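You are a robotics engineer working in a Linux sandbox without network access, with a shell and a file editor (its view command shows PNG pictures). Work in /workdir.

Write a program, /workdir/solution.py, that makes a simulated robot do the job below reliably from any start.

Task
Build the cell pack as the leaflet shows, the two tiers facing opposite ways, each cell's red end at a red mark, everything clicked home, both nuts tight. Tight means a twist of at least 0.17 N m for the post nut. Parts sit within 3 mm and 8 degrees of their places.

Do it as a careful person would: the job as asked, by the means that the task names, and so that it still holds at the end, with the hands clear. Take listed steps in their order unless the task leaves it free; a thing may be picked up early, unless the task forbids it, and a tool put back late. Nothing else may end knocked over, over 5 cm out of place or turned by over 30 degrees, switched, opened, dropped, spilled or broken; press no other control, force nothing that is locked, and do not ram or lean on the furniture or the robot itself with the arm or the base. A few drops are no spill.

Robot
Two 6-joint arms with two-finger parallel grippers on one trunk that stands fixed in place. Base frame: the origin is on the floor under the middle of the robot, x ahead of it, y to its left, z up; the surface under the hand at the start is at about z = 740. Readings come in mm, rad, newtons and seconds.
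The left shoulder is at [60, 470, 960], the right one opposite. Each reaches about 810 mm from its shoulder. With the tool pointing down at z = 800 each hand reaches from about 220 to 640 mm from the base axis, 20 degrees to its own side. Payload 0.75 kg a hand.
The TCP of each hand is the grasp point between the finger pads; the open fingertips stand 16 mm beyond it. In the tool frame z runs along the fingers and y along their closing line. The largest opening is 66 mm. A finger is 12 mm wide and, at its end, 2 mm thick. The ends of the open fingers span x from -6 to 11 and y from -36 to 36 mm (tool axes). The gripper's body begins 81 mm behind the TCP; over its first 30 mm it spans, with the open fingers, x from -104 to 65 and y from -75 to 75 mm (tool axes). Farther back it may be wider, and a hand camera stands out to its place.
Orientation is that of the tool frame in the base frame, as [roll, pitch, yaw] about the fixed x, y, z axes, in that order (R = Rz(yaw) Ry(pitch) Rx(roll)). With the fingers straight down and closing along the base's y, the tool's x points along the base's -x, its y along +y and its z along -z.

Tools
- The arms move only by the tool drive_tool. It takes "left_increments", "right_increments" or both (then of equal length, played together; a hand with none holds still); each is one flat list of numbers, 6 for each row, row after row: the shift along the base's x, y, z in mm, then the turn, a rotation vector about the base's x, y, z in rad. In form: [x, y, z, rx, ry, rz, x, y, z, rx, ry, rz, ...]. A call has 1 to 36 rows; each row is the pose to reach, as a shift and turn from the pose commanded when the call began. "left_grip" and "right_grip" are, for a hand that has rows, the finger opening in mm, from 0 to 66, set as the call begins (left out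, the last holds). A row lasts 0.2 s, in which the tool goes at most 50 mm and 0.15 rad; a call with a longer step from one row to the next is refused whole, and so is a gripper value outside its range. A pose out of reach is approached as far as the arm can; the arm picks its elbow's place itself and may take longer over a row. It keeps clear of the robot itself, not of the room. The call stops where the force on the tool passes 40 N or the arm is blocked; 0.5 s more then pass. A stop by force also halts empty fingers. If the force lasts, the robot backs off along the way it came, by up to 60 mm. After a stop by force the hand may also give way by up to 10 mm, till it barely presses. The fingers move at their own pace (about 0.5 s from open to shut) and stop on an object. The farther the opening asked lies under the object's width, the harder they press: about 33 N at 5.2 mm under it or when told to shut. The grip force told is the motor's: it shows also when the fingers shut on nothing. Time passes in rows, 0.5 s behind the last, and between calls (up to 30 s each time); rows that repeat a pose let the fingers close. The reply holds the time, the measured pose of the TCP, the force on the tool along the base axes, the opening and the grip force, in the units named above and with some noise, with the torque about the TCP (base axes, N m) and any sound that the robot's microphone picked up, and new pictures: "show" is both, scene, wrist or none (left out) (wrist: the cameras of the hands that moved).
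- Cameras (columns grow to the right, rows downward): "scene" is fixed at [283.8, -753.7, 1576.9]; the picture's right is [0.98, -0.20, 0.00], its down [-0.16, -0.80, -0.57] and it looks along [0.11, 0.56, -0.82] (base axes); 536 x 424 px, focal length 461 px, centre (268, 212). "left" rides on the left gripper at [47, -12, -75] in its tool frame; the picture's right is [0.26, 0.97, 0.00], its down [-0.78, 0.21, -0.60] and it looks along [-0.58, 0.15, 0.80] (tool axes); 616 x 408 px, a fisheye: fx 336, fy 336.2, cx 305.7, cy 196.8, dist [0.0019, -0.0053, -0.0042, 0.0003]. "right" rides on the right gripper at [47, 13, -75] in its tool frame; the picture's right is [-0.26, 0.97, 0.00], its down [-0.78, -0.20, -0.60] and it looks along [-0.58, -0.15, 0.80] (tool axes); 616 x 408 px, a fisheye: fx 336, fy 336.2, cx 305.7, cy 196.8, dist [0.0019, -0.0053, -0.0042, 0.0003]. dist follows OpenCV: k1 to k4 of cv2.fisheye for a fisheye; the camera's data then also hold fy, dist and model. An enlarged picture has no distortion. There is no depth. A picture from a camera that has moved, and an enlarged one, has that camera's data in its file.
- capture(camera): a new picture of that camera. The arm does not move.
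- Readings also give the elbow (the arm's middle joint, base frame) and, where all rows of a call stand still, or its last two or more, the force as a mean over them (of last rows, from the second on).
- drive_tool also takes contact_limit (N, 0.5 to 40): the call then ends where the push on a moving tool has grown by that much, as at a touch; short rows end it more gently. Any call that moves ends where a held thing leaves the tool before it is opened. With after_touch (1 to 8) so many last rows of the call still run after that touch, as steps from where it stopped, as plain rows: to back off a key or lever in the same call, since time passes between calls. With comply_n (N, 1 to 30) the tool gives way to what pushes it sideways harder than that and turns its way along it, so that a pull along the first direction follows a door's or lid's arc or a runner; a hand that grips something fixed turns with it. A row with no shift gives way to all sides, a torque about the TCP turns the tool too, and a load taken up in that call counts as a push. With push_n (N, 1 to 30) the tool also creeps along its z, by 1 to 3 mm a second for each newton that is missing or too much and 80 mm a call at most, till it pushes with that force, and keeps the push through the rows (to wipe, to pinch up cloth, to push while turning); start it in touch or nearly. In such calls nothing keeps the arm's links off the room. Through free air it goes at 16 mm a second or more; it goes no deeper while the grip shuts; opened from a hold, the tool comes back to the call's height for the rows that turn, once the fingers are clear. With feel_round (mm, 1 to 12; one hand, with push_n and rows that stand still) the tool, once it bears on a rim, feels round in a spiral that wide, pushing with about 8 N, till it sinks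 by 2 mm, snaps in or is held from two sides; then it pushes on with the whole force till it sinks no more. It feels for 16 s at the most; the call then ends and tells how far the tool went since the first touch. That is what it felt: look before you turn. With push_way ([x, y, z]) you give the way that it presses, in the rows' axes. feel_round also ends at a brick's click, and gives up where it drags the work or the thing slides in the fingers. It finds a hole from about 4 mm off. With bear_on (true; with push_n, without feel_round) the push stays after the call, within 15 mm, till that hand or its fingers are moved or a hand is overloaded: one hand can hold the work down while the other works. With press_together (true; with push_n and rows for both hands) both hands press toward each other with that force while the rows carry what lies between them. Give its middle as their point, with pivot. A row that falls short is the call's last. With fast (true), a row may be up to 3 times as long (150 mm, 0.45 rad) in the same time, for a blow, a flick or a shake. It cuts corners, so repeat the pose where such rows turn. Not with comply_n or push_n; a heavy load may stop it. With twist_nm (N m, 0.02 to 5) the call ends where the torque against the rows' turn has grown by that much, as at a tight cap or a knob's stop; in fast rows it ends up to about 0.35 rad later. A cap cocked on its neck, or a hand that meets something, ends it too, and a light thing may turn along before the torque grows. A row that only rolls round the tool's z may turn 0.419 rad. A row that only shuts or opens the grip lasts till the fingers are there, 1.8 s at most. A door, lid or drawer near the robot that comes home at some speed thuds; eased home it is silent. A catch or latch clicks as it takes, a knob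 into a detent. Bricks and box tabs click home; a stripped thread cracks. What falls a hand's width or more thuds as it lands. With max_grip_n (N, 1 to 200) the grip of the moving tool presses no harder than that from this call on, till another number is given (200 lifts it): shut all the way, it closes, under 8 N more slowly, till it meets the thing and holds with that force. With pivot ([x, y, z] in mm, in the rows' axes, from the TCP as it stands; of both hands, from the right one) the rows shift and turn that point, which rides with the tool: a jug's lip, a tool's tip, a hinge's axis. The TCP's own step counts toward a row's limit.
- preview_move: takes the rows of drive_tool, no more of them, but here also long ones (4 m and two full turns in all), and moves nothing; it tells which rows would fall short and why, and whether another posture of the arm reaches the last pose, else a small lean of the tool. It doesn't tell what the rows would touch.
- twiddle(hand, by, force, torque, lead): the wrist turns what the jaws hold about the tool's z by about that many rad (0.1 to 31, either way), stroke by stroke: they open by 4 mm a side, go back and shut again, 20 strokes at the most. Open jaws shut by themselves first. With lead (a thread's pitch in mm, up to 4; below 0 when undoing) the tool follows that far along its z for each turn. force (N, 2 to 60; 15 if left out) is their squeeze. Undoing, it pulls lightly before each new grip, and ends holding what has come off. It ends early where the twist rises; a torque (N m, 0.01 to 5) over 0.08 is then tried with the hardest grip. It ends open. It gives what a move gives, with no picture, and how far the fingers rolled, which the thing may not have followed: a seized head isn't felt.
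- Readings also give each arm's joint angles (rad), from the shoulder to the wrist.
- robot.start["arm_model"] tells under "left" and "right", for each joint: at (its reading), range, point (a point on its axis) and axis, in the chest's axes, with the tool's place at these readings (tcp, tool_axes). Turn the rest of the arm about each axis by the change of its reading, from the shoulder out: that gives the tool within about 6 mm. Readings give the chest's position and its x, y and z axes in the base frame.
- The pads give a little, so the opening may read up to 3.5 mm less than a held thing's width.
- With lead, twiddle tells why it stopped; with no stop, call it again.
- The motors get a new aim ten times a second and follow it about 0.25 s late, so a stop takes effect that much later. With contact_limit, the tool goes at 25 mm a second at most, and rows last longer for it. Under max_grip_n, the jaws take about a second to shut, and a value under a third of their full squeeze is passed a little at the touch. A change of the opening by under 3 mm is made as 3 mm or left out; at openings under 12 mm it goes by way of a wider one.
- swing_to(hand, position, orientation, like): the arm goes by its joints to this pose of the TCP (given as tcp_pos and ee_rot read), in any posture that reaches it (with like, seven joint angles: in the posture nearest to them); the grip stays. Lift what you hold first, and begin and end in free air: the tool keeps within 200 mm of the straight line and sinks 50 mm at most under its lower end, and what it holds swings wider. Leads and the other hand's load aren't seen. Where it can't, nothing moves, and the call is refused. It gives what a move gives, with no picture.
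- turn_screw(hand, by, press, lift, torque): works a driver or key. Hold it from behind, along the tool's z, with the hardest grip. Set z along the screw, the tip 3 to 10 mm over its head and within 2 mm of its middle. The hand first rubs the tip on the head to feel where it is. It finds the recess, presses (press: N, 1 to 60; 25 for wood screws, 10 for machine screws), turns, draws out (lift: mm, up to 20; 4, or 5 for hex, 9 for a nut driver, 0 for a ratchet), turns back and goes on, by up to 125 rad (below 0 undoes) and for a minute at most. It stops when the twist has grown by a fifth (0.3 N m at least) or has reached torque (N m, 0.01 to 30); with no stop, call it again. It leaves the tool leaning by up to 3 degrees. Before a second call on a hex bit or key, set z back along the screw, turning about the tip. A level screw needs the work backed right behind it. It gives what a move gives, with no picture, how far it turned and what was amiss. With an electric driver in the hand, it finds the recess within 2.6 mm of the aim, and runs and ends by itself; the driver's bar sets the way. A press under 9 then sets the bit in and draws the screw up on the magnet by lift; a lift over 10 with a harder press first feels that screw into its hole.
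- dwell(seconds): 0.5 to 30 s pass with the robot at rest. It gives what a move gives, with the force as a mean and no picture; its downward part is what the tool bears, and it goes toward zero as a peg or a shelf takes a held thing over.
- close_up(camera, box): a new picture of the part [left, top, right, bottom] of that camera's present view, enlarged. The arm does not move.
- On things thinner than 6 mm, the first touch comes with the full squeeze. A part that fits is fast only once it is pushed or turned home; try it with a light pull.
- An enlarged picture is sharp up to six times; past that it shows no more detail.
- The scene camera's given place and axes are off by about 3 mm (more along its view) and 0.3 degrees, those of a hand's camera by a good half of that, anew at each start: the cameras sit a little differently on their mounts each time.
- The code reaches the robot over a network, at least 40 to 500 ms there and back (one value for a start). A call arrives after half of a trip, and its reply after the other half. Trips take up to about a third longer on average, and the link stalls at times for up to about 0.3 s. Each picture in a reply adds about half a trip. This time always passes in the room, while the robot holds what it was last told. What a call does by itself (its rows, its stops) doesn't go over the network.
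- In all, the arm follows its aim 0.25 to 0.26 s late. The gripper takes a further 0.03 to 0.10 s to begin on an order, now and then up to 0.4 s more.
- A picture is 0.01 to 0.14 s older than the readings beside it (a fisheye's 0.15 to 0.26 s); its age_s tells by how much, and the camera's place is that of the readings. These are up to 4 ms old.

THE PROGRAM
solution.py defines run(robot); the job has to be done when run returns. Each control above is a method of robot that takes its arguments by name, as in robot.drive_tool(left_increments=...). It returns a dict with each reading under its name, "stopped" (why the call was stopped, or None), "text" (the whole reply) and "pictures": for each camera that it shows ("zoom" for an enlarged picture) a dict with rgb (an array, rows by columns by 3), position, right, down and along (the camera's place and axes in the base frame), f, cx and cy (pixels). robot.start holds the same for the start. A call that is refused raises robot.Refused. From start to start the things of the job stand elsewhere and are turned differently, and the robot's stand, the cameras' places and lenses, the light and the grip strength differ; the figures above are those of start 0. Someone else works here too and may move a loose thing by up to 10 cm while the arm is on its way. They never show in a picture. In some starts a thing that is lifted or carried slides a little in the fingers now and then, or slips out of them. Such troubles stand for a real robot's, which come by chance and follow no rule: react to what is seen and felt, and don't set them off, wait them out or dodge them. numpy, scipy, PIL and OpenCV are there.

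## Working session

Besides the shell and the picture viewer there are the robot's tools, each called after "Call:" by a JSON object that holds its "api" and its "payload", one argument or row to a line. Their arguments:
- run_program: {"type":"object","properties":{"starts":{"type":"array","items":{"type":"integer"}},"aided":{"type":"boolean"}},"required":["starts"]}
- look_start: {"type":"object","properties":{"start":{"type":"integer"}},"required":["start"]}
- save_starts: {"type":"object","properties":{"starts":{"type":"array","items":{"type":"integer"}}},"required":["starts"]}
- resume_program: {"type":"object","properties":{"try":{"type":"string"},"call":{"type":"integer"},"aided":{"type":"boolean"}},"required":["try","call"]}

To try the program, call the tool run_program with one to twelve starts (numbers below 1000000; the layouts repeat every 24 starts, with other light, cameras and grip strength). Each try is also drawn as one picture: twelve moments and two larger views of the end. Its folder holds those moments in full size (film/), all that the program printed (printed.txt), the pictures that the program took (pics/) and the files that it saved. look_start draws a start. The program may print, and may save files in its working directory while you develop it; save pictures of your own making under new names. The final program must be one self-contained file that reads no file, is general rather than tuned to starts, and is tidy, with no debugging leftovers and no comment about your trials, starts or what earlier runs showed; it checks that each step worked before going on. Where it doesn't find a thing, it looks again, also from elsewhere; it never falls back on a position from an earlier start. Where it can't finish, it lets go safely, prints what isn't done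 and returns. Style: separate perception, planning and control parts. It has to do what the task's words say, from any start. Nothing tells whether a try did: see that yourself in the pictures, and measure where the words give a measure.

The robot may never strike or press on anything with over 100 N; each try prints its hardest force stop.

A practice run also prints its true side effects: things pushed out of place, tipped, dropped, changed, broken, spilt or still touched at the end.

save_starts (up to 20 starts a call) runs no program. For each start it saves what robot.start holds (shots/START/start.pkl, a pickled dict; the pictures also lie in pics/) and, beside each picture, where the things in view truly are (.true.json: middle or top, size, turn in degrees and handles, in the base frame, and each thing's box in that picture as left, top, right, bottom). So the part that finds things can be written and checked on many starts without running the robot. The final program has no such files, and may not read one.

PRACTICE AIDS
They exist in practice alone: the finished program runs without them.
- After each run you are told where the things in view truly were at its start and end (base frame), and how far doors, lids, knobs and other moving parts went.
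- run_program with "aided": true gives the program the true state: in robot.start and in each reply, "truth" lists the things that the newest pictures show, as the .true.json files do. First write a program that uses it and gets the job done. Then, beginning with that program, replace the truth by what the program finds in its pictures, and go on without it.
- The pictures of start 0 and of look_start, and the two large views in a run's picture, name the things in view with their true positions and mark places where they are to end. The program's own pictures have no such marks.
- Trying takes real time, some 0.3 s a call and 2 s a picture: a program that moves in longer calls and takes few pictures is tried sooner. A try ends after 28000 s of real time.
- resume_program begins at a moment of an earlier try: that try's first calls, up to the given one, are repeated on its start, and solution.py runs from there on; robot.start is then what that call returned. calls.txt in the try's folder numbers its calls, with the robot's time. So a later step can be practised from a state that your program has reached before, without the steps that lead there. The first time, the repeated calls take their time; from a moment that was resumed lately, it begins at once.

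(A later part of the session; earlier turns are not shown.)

Call:
{"api": "run_program", "payload": {
  "starts": [132,133,134,135,136,137,138,139,140,141,142,143]
}}

```text
start 132: the program ran to its end; ended at 2950 s after 1516 calls; force stops 0; side effects: none; picture: runs/059_start132/film.png
truly, at the start (base frame, mm): pack base middle [574.0, -103.0, 782.0], turned -90.0 degrees; upper cell holder middle [577.0, 167.0, 761.0], turned 90.0 degrees; fuse deck middle [578.0, -373.0, 767.0], turned -90.0 degrees; lithium cell middle [395.0, 44.0, 759.0], turned 70.0 degrees; lithium cell middle [482.0, 73.0, 759.0], turned 51.0 degrees; lithium cell middle [330.0, 140.0, 749.0], turned -149.0 degrees; lithium cell middle [426.0, 186.0, 759.0], turned -90.0 degrees; lithium cell middle [482.0, 273.0, 759.0], turned 153.0 degrees; lithium cell middle [410.0, 295.0, 759.0], turned -122.0 degrees; lithium cell middle [428.0, -278.0, 759.0], turned 90.0 degrees; lithium cell middle [428.0, -316.0, 759.0], turned -90.0 degrees; lithium cell middle [507.0, -313.0, 759.0], turned -1.0 degrees; lithium cell middle [428.0, -392.0, 759.0], turned -90.0 degrees; lithium cell middle [467.0, -525.0, 749.0], turned -95.0 degrees; lithium cell middle [330.0, -476.0, 749.0], turned 46.0 degrees; post nut middle [380.0, -160.0, 758.0], turned 79.0 degrees
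truly, at the end (base frame, mm): pack base middle [507.0, 5.0, 782.0], turned -91.0 degrees; upper cell holder middle [510.0, 5.0, 791.0], turned 88.0 degrees; fuse deck middle [509.0, 6.0, 812.0], turned -91.0 degrees; post nut middle [512.0, 104.0, 816.0], turned -51.0 degrees; post nut middle [508.0, -94.0, 816.0], turned 151.0 degrees; yellow blade fuse middle [509.0, 25.0, 827.0], turned 89.0 degrees; green blade fuse middle [509.0, -13.0, 827.0], turned 88.0 degrees; fuse hood middle [509.0, 6.0, 828.0], turned -91.0 degrees; arming link middle [480.0, -49.0, 825.0], turned 89.0 degrees; purple t-shirt middle [654.0, -691.0, 786.0], its own corners (two of the hem, then the upper outer ends) [[752.0, -733.0, 742.0], [720.0, -715.0, 741.0], [751.0, -651.0, 771.0], [750.0, -665.0, 744.0]], the middle of its top edge [596.0, -669.0, 819.0], 12% lying open
Trouble: the green fuse does not go into its place.
Trouble: the cover cannot be brought to its place.
built

start 133: the program ran to its end; ended at 2040 s after 1278 calls; force stops 1, the hardest at 40 N; side effects: none; picture: runs/059_start133/film.png
truly, at the start (base frame, mm): pack base middle [576.0, -111.0, 782.0], turned -90.0 degrees; upper cell holder middle [578.0, 159.0, 761.0], turned 90.0 degrees; fuse deck middle [580.0, -381.0, 767.0], turned -90.0 degrees; lithium cell middle [333.0, 74.0, 749.0], turned -15.0 degrees; lithium cell middle [445.0, 65.0, 760.0], turned -103.0 degrees; lithium cell middle [428.0, 139.0, 759.0], turned 90.0 degrees; lithium cell middle [402.0, 177.0, 759.0], turned -89.0 degrees; lithium cell middle [428.0, 215.0, 759.0], turned 90.0 degrees; lithium cell middle [384.0, 397.0, 749.0], turned 117.0 degrees; lithium cell middle [430.0, -287.0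, 759.0], turned 90.0 degrees; lithium cell middle [447.0, -325.0, 759.0], turned -86.0 degrees; lithium cell middle [430.0, -363.0, 759.0], turned -90.0 degrees; lithium cell middle [335.0, -356.0, 749.0], turned 3.0 degrees; lithium cell middle [329.0, -448.0, 749.0], turned -60.0 degrees; lithium cell middle [490.0, -431.0, 759.0], turned 6.0 degrees; post nut middle [335.0, -193.0, 748.0], turned 132.0 degrees
truly, at the end (base frame, mm): pack base middle [511.0, 6.0, 782.0], turned -90.0 degrees; upper cell holder middle [514.0, 5.0, 791.0], turned 90.0 degrees; fuse deck middle [514.0, 5.0, 812.0], turned -90.0 degrees; post nut middle [514.0, 105.0, 816.0], turned -5.0 degrees; post nut middle [513.0, -93.0, 816.0], turned -74.0 degrees; yellow blade fuse middle [514.0, 24.0, 827.0], turned 90.0 degrees; green blade fuse middle [514.0, -14.0, 827.0], turned -90.0 degrees; fuse hood middle [514.0, 5.0, 828.0], turned 90.0 degrees; arming link middle [485.0, -50.0, 825.0], turned 90.0 degrees; purple t-shirt middle [654.0, -691.0, 786.0], its own corners (two of the hem, then the upper outer ends) [[752.0, -734.0, 742.0], [720.0, -715.0, 741.0], [750.0, -652.0, 771.0], [750.0, -665.0, 744.0]], the middle of its top edge [595.0, -670.0, 819.0], 12% lying open
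built

start 134: the program ran to its end; ended at 2150 s after 1197 calls; force stops 0; side effects: none; picture: runs/059_start134/film.png
truly, at the start (base frame, mm): pack base middle [530.0, 34.0, 782.0], turned -90.0 degrees; upper cell holder middle [534.0, 304.0, 761.0], turned 90.0 degrees; fuse deck middle [533.0, -236.0, 767.0], turned -90.0 degrees; lithium cell middle [382.0, 162.0, 759.0], turned -139.0 degrees; lithium cell middle [445.0, 200.0, 759.0], turned -179.0 degrees; lithium cell middle [384.0, 286.0, 759.0], turned 90.0 degrees; lithium cell middle [384.0, 324.0, 759.0], turned -90.0 degrees; lithium cell middle [386.0, 419.0, 759.0], turned -4.0 degrees; lithium cell middle [453.0, 392.0, 759.0], turned -18.0 degrees; lithium cell middle [383.0, -140.0, 759.0], turned 90.0 degrees; lithium cell middle [383.0, -178.0, 759.0], turned -90.0 degrees; lithium cell middle [383.0, -216.0, 759.0], turned -90.0 degrees; lithium cell middle [440.0, -246.0, 759.0], turned 4.0 degrees; lithium cell middle [302.0, -269.0, 749.0], turned 168.0 degrees; lithium cell middle [446.0, -342.0, 759.0], turned 155.0 degrees; post nut middle [325.0, -8.0, 758.0], turned 45.0 degrees
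truly, at the end (base frame, mm): pack base middle [487.0, 10.0, 782.0], turned -91.0 degrees; upper cell holder middle [489.0, 10.0, 791.0], turned 89.0 degrees; fuse deck middle [490.0, 10.0, 812.0], turned -91.0 degrees; post nut middle [491.0, 109.0, 816.0], turned 26.0 degrees; post nut middle [489.0, -89.0, 816.0], turned -35.0 degrees; yellow blade fuse middle [490.0, 29.0, 827.0], turned 89.0 degrees; green blade fuse middle [489.0, -9.0, 827.0], turned 89.0 degrees; fuse hood middle [490.0, 10.0, 828.0], turned 90.0 degrees; arming link middle [461.0, -46.0, 825.0], turned 89.0 degrees; purple t-shirt middle [604.0, -541.0, 786.0], its own corners (two of the hem, then the upper outer ends) [[702.0, -584.0, 742.0], [670.0, -565.0, 741.0], [700.0, -502.0, 771.0], [700.0, -515.0, 744.0]], the middle of its top edge [545.0, -520.0, 819.0], 12% lying open
Trouble: the nut slipped out of the fingers.
built

start 135: the program ran to its end; ended at 2195 s after 1283 calls; force stops 0; side effects: none; picture: runs/059_start135/film.png
truly, at the start (base frame, mm): pack base middle [569.0, -14.0, 782.0], turned -89.0 degrees; upper cell holder middle [568.0, 256.0, 761.0], turned 91.0 degrees; fuse deck middle [576.0, -284.0, 767.0], turned -89.0 degrees; lithium cell middle [420.0, 158.0, 759.0], turned -89.0 degrees; lithium cell middle [419.0, 196.0, 759.0], turned -89.0 degrees; lithium cell middle [328.0, 260.0, 749.0], turned 145.0 degrees; lithium cell middle [418.0, 272.0, 759.0], turned -89.0 degrees; lithium cell middle [418.0, 310.0, 759.0], turned 91.0 degrees; lithium cell middle [302.0, 323.0, 749.0], turned 58.0 degrees; lithium cell middle [425.0, -192.0, 759.0], turned 91.0 degrees; lithium cell middle [340.0, -250.0, 749.0], turned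 -3.0 degrees; lithium cell middle [426.0, -268.0, 759.0], turned -89.0 degrees; lithium cell middle [488.0, -331.0, 759.0], turned 97.0 degrees; lithium cell middle [496.0, -426.0, 756.0], turned -9.0 degrees; lithium cell middle [405.0, -382.0, 761.0], turned 106.0 degrees; post nut middle [378.0, -86.0, 758.0], turned -148.0 degrees
truly, at the end (base frame, mm): pack base middle [465.0, 3.0, 782.0], turned -92.0 degrees; upper cell holder middle [467.0, 2.0, 791.0], turned 88.0 degrees; fuse deck middle [467.0, 2.0, 812.0], turned -92.0 degrees; post nut middle [471.0, 102.0, 816.0], turned 54.0 degrees; post nut middle [464.0, -96.0, 816.0], turned 80.0 degrees; yellow blade fuse middle [468.0, 21.0, 827.0], turned 88.0 degrees; green blade fuse middle [466.0, -17.0, 827.0], turned 89.0 degrees; fuse hood middle [467.0, 2.0, 828.0], turned -92.0 degrees; arming link middle [437.0, -53.0, 825.0], turned 87.0 degrees; purple t-shirt middle [654.0, -591.0, 786.0], its own corners (two of the hem, then the upper outer ends) [[752.0, -633.0, 742.0], [720.0, -615.0, 741.0], [751.0, -551.0, 771.0], [750.0, -565.0, 744.0]], the middle of its top edge [595.0, -569.0, 819.0], 12% lying open
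built

start 136: the program ran to its end; ended at 3003 s after 1614 calls; force stops 0; side effects: none; picture: runs/059_start136/film.png
truly, at the start (base frame, mm): pack base middle [579.0, -161.0, 782.0], turned -91.0 degrees; upper cell holder middle [585.0, 109.0, 761.0], turned 89.0 degrees; fuse deck middle [579.0, -431.0, 767.0], turned -91.0 degrees; lithium cell middle [434.0, 16.0, 759.0], turned -91.0 degrees; lithium cell middle [434.0, 54.0, 759.0], turned -91.0 degrees; lithium cell middle [435.0, 92.0, 759.0], turned 89.0 degrees; lithium cell middle [358.0, 174.0, 749.0], turned -168.0 degrees; lithium cell middle [497.0, 234.0, 759.0], turned -43.0 degrees; lithium cell middle [366.0, 257.0, 749.0], turned 90.0 degrees; lithium cell middle [430.0, -334.0, 759.0], turned 89.0 degrees; lithium cell middle [429.0, -372.0, 759.0], turned -91.0 degrees; lithium cell middle [429.0, -410.0, 759.0], turned -91.0 degrees; lithium cell middle [428.0, -448.0, 759.0], turned -91.0 degrees; lithium cell middle [501.0, -513.0, 759.0], turned -165.0 degrees; lithium cell middle [335.0, -518.0, 749.0], turned -10.0 degrees; post nut middle [336.0, -211.0, 748.0], turned 45.0 degrees
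truly, at the end (base frame, mm): pack base middle [553.0, 30.0, 782.0], turned -67.0 degrees; upper cell holder middle [556.0, 32.0, 791.0], turned 113.0 degrees; fuse deck middle [557.0, 31.0, 812.0], turned -67.0 degrees; post nut middle [516.0, 122.0, 816.0], turned 129.0 degrees; post nut middle [352.0, 35.0, 748.0], turned 33.0 degrees; yellow blade fuse middle [507.0, -372.0, 754.0], turned -175.0 degrees; green blade fuse middle [416.0, 222.0, 758.0], turned 170.0 degrees; fuse hood middle [350.0, -37.0, 750.0], turned 89.0 degrees
Trouble: the pack does not show clearly.
Trouble: the right nut cannot be brought to its place.
Trouble: the right nut cannot be brought to its place.
Trouble: the right nut cannot be brought to its place.
Trouble: the right nut cannot be brought to its place.
Trouble: the right nut cannot be brought to its place.
Trouble: the right nut cannot be brought to its place.
gave up at right nut

start 137: the program ran to its end; ended at 2013 s after 1270 calls; force stops 0; side effects: none; picture: runs/059_start137/film.png
truly, at the start (base frame, mm): pack base middle [522.0, -70.0, 782.0], turned -89.0 degrees; upper cell holder middle [519.0, 200.0, 761.0], turned 91.0 degrees; fuse deck middle [530.0, -339.0, 767.0], turned -89.0 degrees; lithium cell middle [285.0, 68.0, 749.0], turned 177.0 degrees; lithium cell middle [259.0, 170.0, 749.0], turned 157.0 degrees; lithium cell middle [369.0, 179.0, 759.0], turned 91.0 degrees; lithium cell middle [282.0, 240.0, 749.0], turned -30.0 degrees; lithium cell middle [414.0, 229.0, 760.0], turned -106.0 degrees; lithium cell middle [377.0, 317.0, 759.0], turned -69.0 degrees; lithium cell middle [378.0, -247.0, 759.0], turned 91.0 degrees; lithium cell middle [440.0, -283.0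, 759.0], turned -80.0 degrees; lithium cell middle [380.0, -323.0, 759.0], turned -89.0 degrees; lithium cell middle [381.0, -361.0, 759.0], turned -89.0 degrees; lithium cell middle [382.0, -399.0, 759.0], turned 91.0 degrees; lithium cell middle [317.0, -454.0, 758.0], turned -88.0 degrees; post nut middle [410.0, -149.0, 758.0], turned 96.0 degrees
truly, at the end (base frame, mm): pack base middle [451.0, -1.0, 782.0], turned -91.0 degrees; upper cell holder middle [453.0, -1.0, 791.0], turned 89.0 degrees; fuse deck middle [453.0, -2.0, 812.0], turned -91.0 degrees; lithium cell middle [454.0, 72.0, 792.0], turned 89.0 degrees; lithium cell middle [455.0, 73.0, 769.0], turned -90.0 degrees; post nut middle [452.0, -100.0, 816.0], turned -132.0 degrees; post nut middle [455.0, 98.0, 816.0], turned 143.0 degrees; yellow blade fuse middle [453.0, 17.0, 827.0], turned 90.0 degrees; green blade fuse middle [453.0, -21.0, 827.0], turned 89.0 degrees; fuse hood middle [453.0, -2.0, 828.0], turned 89.0 degrees; arming link middle [424.0, -57.0, 825.0], turned 89.0 degrees; purple t-shirt middle [604.0, -641.0, 786.0], its own corners (two of the hem, then the upper outer ends) [[702.0, -684.0, 742.0], [670.0, -665.0, 741.0], [700.0, -602.0, 771.0], [700.0, -615.0, 744.0]], the middle of its top edge [545.0, -620.0, 819.0], 12% lying open
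Trouble: the cell slipped out of the fingers.
built

start 138: the program ran to its end; ended at 2269 s after 1336 calls; force stops 0; side effects: none; picture: runs/059_start138/film.png
truly, at the start (base frame, mm): pack base middle [516.0, 22.0, 782.0], turned -91.0 degrees; upper cell holder middle [524.0, 292.0, 761.0], turned 89.0 degrees; fuse deck middle [515.0, -248.0, 767.0], turned -91.0 degrees; lithium cell middle [372.0, 200.0, 759.0], turned -91.0 degrees; lithium cell middle [373.0, 238.0, 759.0], turned -91.0 degrees; lithium cell middle [344.0, 276.0, 759.0], turned -91.0 degrees; lithium cell middle [374.0, 314.0, 759.0], turned -91.0 degrees; lithium cell middle [449.0, 406.0, 759.0], turned -18.0 degrees; lithium cell middle [354.0, 352.0, 760.0], turned 97.0 degrees; lithium cell middle [286.0, -157.0, 755.0], turned 89.0 degrees; lithium cell middle [425.0, -115.0, 759.0], turned 161.0 degrees; lithium cell middle [365.0, -226.0, 759.0], turned -91.0 degrees; lithium cell middle [441.0, -261.0, 759.0], turned -8.0 degrees; lithium cell middle [364.0, -302.0, 759.0], turned 89.0 degrees; lithium cell middle [287.0, -293.0, 749.0], turned 13.0 degrees; post nut middle [382.0, -30.0, 758.0], turned -16.0 degrees
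truly, at the end (base frame, mm): pack base middle [470.0, 3.0, 782.0], turned -91.0 degrees; upper cell holder middle [473.0, 4.0, 791.0], turned 89.0 degrees; fuse deck middle [474.0, 3.0, 812.0], turned -91.0 degrees; post nut middle [475.0, 102.0, 816.0], turned -69.0 degrees; post nut middle [472.0, -96.0, 816.0], turned -135.0 degrees; yellow blade fuse middle [474.0, 22.0, 827.0], turned 88.0 degrees; green blade fuse middle [474.0, -16.0, 827.0], turned 88.0 degrees; fuse hood middle [474.0, 3.0, 828.0], turned 89.0 degrees; arming link middle [445.0, -52.0, 825.0], turned 88.0 degrees; purple t-shirt middle [604.0, -541.0, 786.0], its own corners (two of the hem, then the upper outer ends) [[702.0, -584.0, 742.0], [670.0, -565.0, 741.0], [700.0, -502.0, 771.0], [700.0, -515.0, 744.0]], the middle of its top edge [545.0, -520.0, 819.0], 12% lying open
Trouble: the cell slipped out of the fingers.
Trouble: the nut slipped out of the fingers.
Trouble: the nut slipped out of the fingers.
built

start 139: the program ran to its end; ended at 2055 s after 1241 calls; force stops 0; side effects: none; picture: runs/059_start139/film.png
truly, at the start (base frame, mm): pack base middle [527.0, -32.0, 782.0], turned -89.0 degrees; upper cell holder middle [527.0, 238.0, 761.0], turned 91.0 degrees; fuse deck middle [533.0, -302.0, 767.0], turned -89.0 degrees; lithium cell middle [386.0, 102.0, 759.0], turned -179.0 degrees; lithium cell middle [454.0, 165.0, 759.0], turned 5.0 degrees; lithium cell middle [377.0, 217.0, 759.0], turned 91.0 degrees; lithium cell middle [254.0, 297.0, 749.0], turned 155.0 degrees; lithium cell middle [437.0, 251.0, 759.0], turned -176.0 degrees; lithium cell middle [376.0, 331.0, 759.0], turned 91.0 degrees; lithium cell middle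 [409.0, -208.0, 759.0], turned 94.0 degrees; lithium cell middle [262.0, -162.0, 749.0], turned 140.0 degrees; lithium cell middle [382.0, -285.0, 759.0], turned -89.0 degrees; lithium cell middle [270.0, -407.0, 749.0], turned 33.0 degrees; lithium cell middle [443.0, -341.0, 759.0], turned 12.0 degrees; lithium cell middle [384.0, -399.0, 759.0], turned -89.0 degrees; post nut middle [312.0, -125.0, 751.0], turned -78.0 degrees
truly, at the end (base frame, mm): pack base middle [489.0, -9.0, 782.0], turned -90.0 degrees; upper cell holder middle [491.0, -8.0, 791.0], turned 90.0 degrees; fuse deck middle [493.0, -8.0, 812.0], turned -90.0 degrees; post nut middle [493.0, 90.0, 816.0], turned 133.0 degrees; post nut middle [492.0, -108.0, 816.0], turned -118.0 degrees; yellow blade fuse middle [493.0, 11.0, 827.0], turned 90.0 degrees; green blade fuse middle [493.0, -28.0, 827.0], turned 90.0 degrees; fuse hood middle [493.0, -8.0, 828.0], turned -90.0 degrees; arming link middle [465.0, -64.0, 825.0], turned 90.0 degrees; purple t-shirt middle [604.0, -641.0, 786.0], its own corners (two of the hem, then the upper outer ends) [[702.0, -684.0, 742.0], [670.0, -665.0, 741.0], [700.0, -602.0, 771.0], [700.0, -615.0, 744.0]], the middle of its top edge [545.0, -620.0, 819.0], 12% lying open
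built

start 140: the program ran to its end; ended at 2285 s after 1321 calls; force stops 1, the hardest at 40 N; side effects: none; picture: runs/059_start140/film.png
truly, at the start (base frame, mm): pack base middle [525.0, -58.0, 782.0], turned -89.0 degrees; upper cell holder middle [523.0, 212.0, 761.0], turned 91.0 degrees; fuse deck middle [534.0, -327.0, 767.0], turned -89.0 degrees; lithium cell middle [299.0, 19.0, 749.0], turned -4.0 degrees; lithium cell middle [374.0, 153.0, 759.0], turned -89.0 degrees; lithium cell middle [257.0, 107.0, 749.0], turned -137.0 degrees; lithium cell middle [372.0, 229.0, 759.0], turned -89.0 degrees; lithium cell middle [372.0, 267.0, 759.0], turned 91.0 degrees; lithium cell middle [348.0, 326.0, 759.0], turned -90.0 degrees; lithium cell middle [356.0, -204.0, 759.0], turned -29.0 degrees; lithium cell middle [383.0, -273.0, 759.0], turned -89.0 degrees; lithium cell middle [446.0, -306.0, 759.0], turned 174.0 degrees; lithium cell middle [312.0, -339.0, 749.0], turned 0.0 degrees; lithium cell middle [307.0, -424.0, 755.0], turned -88.0 degrees; lithium cell middle [425.0, -454.0, 759.0], turned 87.0 degrees; post nut middle [360.0, -126.0, 758.0], turned -89.0 degrees
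truly, at the end (base frame, mm): pack base middle [457.0, 3.0, 782.0], turned -90.0 degrees; upper cell holder middle [459.0, 3.0, 791.0], turned 90.0 degrees; fuse deck middle [459.0, 2.0, 812.0], turned -90.0 degrees; post nut middle [459.0, 102.0, 816.0], turned 65.0 degrees; post nut middle [460.0, -96.0, 816.0], turned 84.0 degrees; yellow blade fuse middle [459.0, 22.0, 827.0], turned 90.0 degrees; green blade fuse middle [460.0, -16.0, 827.0], turned 90.0 degrees; fuse hood middle [459.0, 2.0, 828.0], turned 90.0 degrees; arming link middle [432.0, -54.0, 825.0], turned 90.0 degrees; purple t-shirt middle [604.0, -641.0, 786.0], its own corners (two of the hem, then the upper outer ends) [[702.0, -684.0, 742.0], [670.0, -665.0, 741.0], [700.0, -602.0, 771.0], [700.0, -615.0, 744.0]], the middle of its top edge [545.0, -620.0, 819.0], 12% lying open
Trouble: the fingers did not get hold of the cover.
Trouble: the cover is not where it was.
Trouble: the cell slipped out of the fingers.
Trouble: the cell slipped out of the fingers.
built

start 141: the program ran to its end; ended at 2221 s after 1317 calls; force stops 0; side effects: none; picture: runs/059_start141/film.png
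truly, at the start (base frame, mm): pack base middle [524.0, 35.0, 782.0], turned -91.0 degrees; upper cell holder middle [531.0, 305.0, 761.0], turned 89.0 degrees; fuse deck middle [523.0, -235.0, 767.0], turned -91.0 degrees; lithium cell middle [418.0, 197.0, 759.0], turned 110.0 degrees; lithium cell middle [298.0, 180.0, 749.0], turned 170.0 degrees; lithium cell middle [380.0, 289.0, 759.0], turned 89.0 degrees; lithium cell middle [450.0, 291.0, 759.0], turned 21.0 degrees; lithium cell middle [317.0, 333.0, 758.0], turned 92.0 degrees; lithium cell middle [466.0, 527.0, 749.0], turned -103.0 degrees; lithium cell middle [374.0, -137.0, 759.0], turned 89.0 degrees; lithium cell middle [374.0, -175.0, 759.0], turned -91.0 degrees; lithium cell middle [373.0, -213.0, 759.0], turned -91.0 degrees; lithium cell middle [373.0, -251.0, 759.0], turned -91.0 degrees; lithium cell middle [253.0, -344.0, 749.0], turned 28.0 degrees; lithium cell middle [408.0, -311.0, 759.0], turned -97.0 degrees; post nut middle [371.0, 18.0, 759.0], turned 155.0 degrees
truly, at the end (base frame, mm): pack base middle [455.0, 12.0, 782.0], turned -92.0 degrees; upper cell holder middle [457.0, 12.0, 791.0], turned 88.0 degrees; fuse deck middle [457.0, 11.0, 812.0], turned -92.0 degrees; post nut middle [462.0, 110.0, 816.0], turned -144.0 degrees; post nut middle [453.0, -87.0, 816.0], turned 132.0 degrees; yellow blade fuse middle [458.0, 30.0, 827.0], turned 87.0 degrees; green blade fuse middle [456.0, -8.0, 827.0], turned 88.0 degrees; fuse hood middle [457.0, 11.0, 828.0], turned -92.0 degrees; arming link middle [427.0, -44.0, 825.0], turned 88.0 degrees; purple t-shirt middle [604.0, -541.0, 786.0], its own corners (two of the hem, then the upper outer ends) [[702.0, -584.0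, 742.0], [670.0, -565.0, 741.0], [700.0, -502.0, 771.0], [700.0, -515.0, 744.0]], the middle of its top edge [545.0, -520.0, 819.0], 12% lying open
Trouble: the cell slipped out of the fingers.
Trouble: the cell slipped out of the fingers.
Trouble: the cell slipped out of the fingers.
Trouble: the cell slipped out of the fingers.
built

start 142: the program ran to its end; ended at 2460 s after 1260 calls; force stops 0; side effects: none; picture: runs/059_start142/film.png
truly, at the start (base frame, mm): pack base middle [520.0, -80.0, 782.0], turned -91.0 degrees; upper cell holder middle [530.0, 190.0, 761.0], turned 89.0 degrees; fuse deck middle [516.0, -350.0, 767.0], turned -91.0 degrees; lithium cell middle [378.0, 99.0, 759.0], turned -91.0 degrees; lithium cell middle [261.0, 140.0, 749.0], turned 137.0 degrees; lithium cell middle [440.0, 146.0, 759.0], turned -127.0 degrees; lithium cell middle [382.0, 165.0, 759.0], turned -177.0 degrees; lithium cell middle [280.0, 271.0, 749.0], turned 134.0 degrees; lithium cell middle [453.0, 246.0, 759.0], turned 159.0 degrees; lithium cell middle [293.0, -250.0, 749.0], turned 9.0 degrees; lithium cell middle [368.0, -289.0, 759.0], turned -91.0 degrees; lithium cell middle [367.0, -327.0, 759.0], turned -91.0 degrees; lithium cell middle [366.0, -365.0, 759.0], turned -91.0 degrees; lithium cell middle [321.0, -468.0, 759.0], turned 66.0 degrees; lithium cell middle [451.0, -583.0, 749.0], turned 90.0 degrees; post nut middle [409.0, -179.0, 758.0], turned -100.0 degrees
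truly, at the end (base frame, mm): pack base middle [478.0, 4.0, 782.0], turned -92.0 degrees; upper cell holder middle [480.0, 4.0, 791.0], turned 88.0 degrees; fuse deck middle [480.0, 2.0, 812.0], turned -92.0 degrees; lithium cell middle [478.0, -70.0, 769.0], turned 88.0 degrees; post nut middle [485.0, 102.0, 816.0], turned 118.0 degrees; post nut middle [477.0, -95.0, 816.0], turned -50.0 degrees; yellow blade fuse middle [481.0, 22.0, 827.0], turned 88.0 degrees; green blade fuse middle [480.0, -17.0, 827.0], turned 88.0 degrees; fuse hood middle [480.0, 2.0, 828.0], turned -92.0 degrees; arming link middle [450.0, -52.0, 825.0], turned 88.0 degrees; purple t-shirt middle [604.0, -691.0, 786.0], its own corners (two of the hem, then the upper outer ends) [[702.0, -734.0, 742.0], [670.0, -715.0, 741.0], [700.0, -652.0, 771.0], [700.0, -665.0, 744.0]], the middle of its top edge [545.0, -670.0, 819.0], 12% lying open
Trouble: the cell slipped out of the fingers.
built

start 143: the program ran to its end; ended at 2224 s after 1221 calls; force stops 0; side effects: pack cell3 on the floor; picture: runs/059_start143/film.png
truly, at the start (base frame, mm): pack base middle [576.0, -34.0, 782.0], turned -89.0 degrees; upper cell holder middle [573.0, 236.0, 761.0], turned 91.0 degrees; fuse deck middle [584.0, -304.0, 767.0], turned -89.0 degrees; lithium cell middle [447.0, 48.0, 759.0], turned 66.0 degrees; lithium cell middle [424.0, 176.0, 759.0], turned -89.0 degrees; lithium cell middle [424.0, 214.0, 759.0], turned 91.0 degrees; lithium cell middle [329.0, 196.0, 749.0], turned -178.0 degrees; lithium cell middle [485.0, 244.0, 759.0], turned -6.0 degrees; lithium cell middle [374.0, 341.0, 759.0], turned 104.0 degrees; lithium cell middle [440.0,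 -187.0, 759.0], turned 100.0 degrees; lithium cell middle [433.0, -250.0, 759.0], turned -89.0 degrees; lithium cell middle [434.0, -288.0, 759.0], turned -89.0 degrees; lithium cell middle [336.0, -290.0, 749.0], turned 51.0 degrees; lithium cell middle [435.0, -364.0, 759.0], turned 91.0 degrees; lithium cell middle [319.0, -453.0, 749.0], turned 54.0 degrees; post nut middle [409.0, -75.0, 758.0], turned -130.0 degrees
truly, at the end (base frame, mm): pack base middle [469.0, 10.0, 782.0], turned -88.0 degrees; upper cell holder middle [471.0, 9.0, 791.0], turned 92.0 degrees; fuse deck middle [584.0, -304.0, 767.0], turned -89.0 degrees; lithium cell middle [469.0, 55.0, 792.0], turned 91.0 degrees; lithium cell middle [468.0, 82.0, 792.0], turned 93.0 degrees; lithium cell middle [256.0, 131.0, 9.0], turned -159.0 degrees; lithium cell middle [471.0, -11.0, 792.0], turned 91.0 degrees; lithium cell middle [472.0, -38.0, 792.0], turned 92.0 degrees; lithium cell middle [473.0, -65.0, 792.0], turned -89.0 degrees; lithium cell middle [474.0, -64.0, 769.0], turned -89.0 degrees; post nut middle [340.0, -70.0, 748.0], turned 109.0 degrees; post nut middle [327.0, -134.0, 748.0], turned 0.0 degrees; yellow blade fuse middle [334.0, -194.0, 744.0], turned 151.0 degrees; green blade fuse middle [504.0, -255.0, 754.0], turned 114.0 degrees; fuse hood middle [414.0, -503.0, 750.0], turned -122.0 degrees; arming link middle [351.0, 87.0, 748.0], turned 82.0 degrees
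Trouble: the cover slipped out of the fingers.
Trouble: the cell slipped out of the fingers.
Trouble: no cell is to be seen.
Trouble: no cell is to be seen.
Trouble: no cell is to be seen.
Trouble: no cell is to be seen.
Trouble: no cell is to be seen.
Trouble: no cell is to be seen.
gave up at upper cell 4
```

```bash
cd /workdir; ls runs | tail -15; wc -l src/*.py; grep -n "FAILED\|gave up\|built" runs/059_start136/log.txt | head -40; echo; grep -n "FAILED\|gave up\|built" runs/059_start143/log.txt | head -40
```

```text
058_start129
058_start130
058_start131
059_start132
059_start133
059_start134
059_start135
059_start136
059_start137
059_start138
059_start139
059_start140
059_start141
059_start142
059_start143
   152 src/a_geometry.py
   218 src/b_parts.py
   306 src/c_vision.py
   197 src/d_arm.py
   141 src/e_world.py
   355 src/f_find.py
   324 src/g_plan.py
   260 src/h_control.py
   633 src/i_skills.py
   190 src/j_job.py
  2776 total
339: 1471 c795 FAILED the pack does not show clearly
408: 1866 c1003 FAILED the right nut cannot be brought to its place
458: 2094 c1124 FAILED the right nut cannot be brought to its place
509: 2314 c1245 FAILED the right nut cannot be brought to its place
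560: 2542 c1366 FAILED the right nut cannot be brought to its place
610: 2765 c1487 FAILED the right nut cannot be brought to its place
661: 2994 c1609 FAILED the right nut cannot be brought to its place
662: 3003 c1614 FAILED right nut

52:  379 c191 FAILED the cover slipped out of the fingers
195:  884 c496 FAILED the cell slipped out of the fingers
284: 1297 c739 FAILED no cell is to be seen
289: 1468 c827 FAILED no cell is to be seen
294: 1654 c923 FAILED no cell is to be seen
301: 1847 c1026 FAILED no cell is to be seen
307: 2024 c1117 FAILED no cell is to be seen
311: 2218 c1216 FAILED no cell is to be seen
312: 2224 c1221 FAILED upper cell 4
```

```bash
cd /workdir; cat src/j_job.py
```

```text
# =====================================================================================
# The job
# =====================================================================================

FRONT_STRIP, WHOLE_DEPTH = 220, 380


class Job:
    """Builds the pack step by step, in the leaflet's order."""

    def __init__(self, robot):
        self.worker = Worker(robot)
        self.world, self.arms = self.worker.world, self.worker.arms

    def take(self, choose):
        """Get hold of the part and by the plan that `choose` gives, choosing anew if a close look spoils the plan. Returns the hand."""
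        for _ in range(5):
            thing, plan = choose()
            if (plan is None or thing.eluded) and thing.kind not in LARGE and self.worker.shove(thing):
                continue
            if plan is None:
                self.worker.clarify(thing)
                continue
            if plan.seat and thing.kind in LARGE:
                self.worker.rehearse(plan)
            tool = self.worker.approach(thing, plan)
            if tool is not None:
                hand = self.worker.hands[plan.arm.side]
                self.worker.grasp(hand, thing, plan, tool)
                return hand
        raise Failed(f'no hand can get at the {thing.kind.name}')

    @staticmethod
    def persist(step, mend, tries):
        """Do a step, and after a trouble `mend` things and do it again. Returns whether it got done."""
        for attempt in range(tries):
            try:
                if attempt:
                    mend()
                step()
                return True
            except (Failed, np.linalg.LinAlgError) as trouble:
                print(f'Trouble: {trouble}.')
        return False

    def free_hands(self):
        """Raise the hand that is at work and empty it: what it still holds goes to a free place."""
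        for hand in self.worker.hands.values():
            if hand in self.worker.parked:
                continue
            hand.anchor()
            if hand.held and hand.held.kind is not BASE:
                self.worker.lift(hand, HOVER)
                self.worker.put_away(hand)
                continue
            if hand.held:
                hand.let_go()
            if hand.gap > hand.opening + 3:
                hand.grip(min(hand.gap + 12, WIDEST))
            self.worker.lift(hand, HOVER)

    def recover(self):
        """After a trouble: empty the hands, and find the pack and whatever has fallen."""
        self.free_hands()
        if self.world.the(MAT):
            self.worker.review_pack()
        for hand in self.worker.hands.values():
            while hand.lost:
                self.worker.trace(hand.lost.pop())
                self.world.seat_fallen()

    def search(self, depth, wanted=None):
        """Look over the table for the loose parts, the clear cover too if that is missing."""
        pictures = self.worker.survey(depth, wanted)
        if pictures and not self.world.the(COVER):
            self.worker.find_cover(pictures, apply(self.world.the(MAT).place, (TABLE_SPAN[0][0] + depth / 2, 0, 0)), (depth / 2, 520))

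    def look_around(self):
        self.world.things = []
        self.worker.calibrate()
        self.search(FRONT_STRIP)
        if not self.world.complete():
            self.search(WHOLE_DEPTH)
        self.world.unseen = []

    def move_aside(self, thing, reserved):
        def choose():
            if thing not in self.world.things:
                raise Failed(f'the {thing.kind.name} is not where it was')
            picks = pick_stances(self.arms, self.world.relief([thing]), thing)
            rests = thing.kind.rests[:1] if thing.kind is NUT else thing.kind.rests
            return thing, plan_removal(picks, self.world.relief([thing], reserved), thing, rests, thing.middle)

        hand = self.take(choose)
        self.worker.lift(hand, 20)
        self.worker.set_down(hand)

    def draw_base_near(self):
        """Slide the base to where the hands can work on it from above."""
        base = self.world.the(BASE)
        for _ in range(10):
            goal, in_way = plan_workplace(self.arms, self.world)
            if goal is None:
                raise Failed('there is no room to work on the base')
            if in_way:
                self.move_aside(min(in_way, key=lambda thing: thing.kind is HOLDER), [([swept_by_base(base.place, goal, 20)], np.eye(4))])
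            elif np.linalg.norm(goal[:2, 3] - base.place[:2, 3]) < 10:
                return
            else:
                relief = self.world.relief([base])
                plan = cheapest(Transfer(pick, Stances(pick.arm, relief, BASE, goal, Stances.PUTTING, 1.0))
                                for pick in pick_stances(self.arms, relief, base))
                if plan is None:
                    raise Failed('no hand can get at the base')
                hand, tool = self.worker.hands[plan.arm.side], self.worker.approach(base, plan)
                if tool is not None and not plan_workplace(self.arms, self.world)[1]:
                    self.worker.grasp(hand, base, plan, tool)
                    self.worker.slide(hand, goal)
        raise Failed('the base does not get to its workplace')

    def find_loose(self, kind):
        """The loose parts of a kind; if none is known, the whole table is looked over for one."""
        if not self.world.loose(kind):
            self.search(WHOLE_DEPTH, kind)
        if not self.world.loose(kind):
            raise Failed(f'no {kind.name} is to be seen')
        return self.world.loose(kind)

    def choose_part(self, seat):
        """A loose part for a seat, and its transfer: into the seat if one can be had, or else to a stopover."""
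        things, options = self.find_loose(seat.kind), []
        things = [thing for thing in things if self.world.on_pack(thing)] or things
        puts = seat_stances(self.arms, self.world.relief(things), seat, self.world.the(BASE).place)
        for thing in sorted(things, key=lambda thing: (thing.failures, -thing.middle[1] * np.sign(seat.home[1, 3]))):
            picks = pick_stances(self.arms, self.world.relief([thing]), thing)
            plan = cheapest(Transfer(pick, put) for pick, put in zip(picks, puts))
            options.append((plan.cost + thing.failures if plan else np.inf, thing, picks, plan))
            if options[-1][0] < GOOD_ENOUGH:
                break
        _, thing, _, plan = min(options, key=lambda option: option[0])
        if plan:
            plan.seat = seat
            return thing, plan
        for _, thing, picks, _ in options:
            relief = self.world.relief([thing])
            plan = plan_stopover(picks, puts, relief, seat.kind, True) or plan_stopover(picks, puts, relief, seat.kind, False)
            if plan:
                break
        return thing, plan

    def fetch(self, seat):
        """Take up a part so that it can go into its seat. Returns the hand."""
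        for _ in range(6):
            hand = self.take(lambda: self.choose_part(seat))
            self.worker.lift(hand, 20)
            if hand.plan.seat:
                return hand
            self.worker.set_down(hand)
        raise Failed(f'the {seat.name} cannot be brought to its place')

    def fill(self, seat):
        if not self.world.seated_in(seat):
            self.worker.insert(self.fetch(seat))
        thing = self.world.seated_in(seat)
        hand = self.worker.working_hand(thing.middle)
        self.worker.engage(hand)
        self.worker.secure(hand, thing)
        if self.world.used_up(seat.kind):
            for phantom in self.world.loose(seat.kind):
                self.world.things.remove(phantom)

    def withdraw(self):
        self.free_hands()
        for hand in self.worker.hands.values():
            self.worker.park(hand)

    def run(self):
        to_do = list(LEAFLET)
        if self.persist(self.look_around, self.recover, 3) and self.persist(self.draw_base_near, self.recover, 6):
            while to_do and self.persist(lambda: self.fill(to_do[0]), self.recover, 6):
                to_do.pop(0)
        print('Not done: ' + ', '.join(seat.name for seat in to_do) if to_do else 'The pack is built.')
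        if not self.persist(self.withdraw, self.free_hands, 4):
            print('Not done: taking the hands away')


def run(robot):
    Job(robot).run()
```

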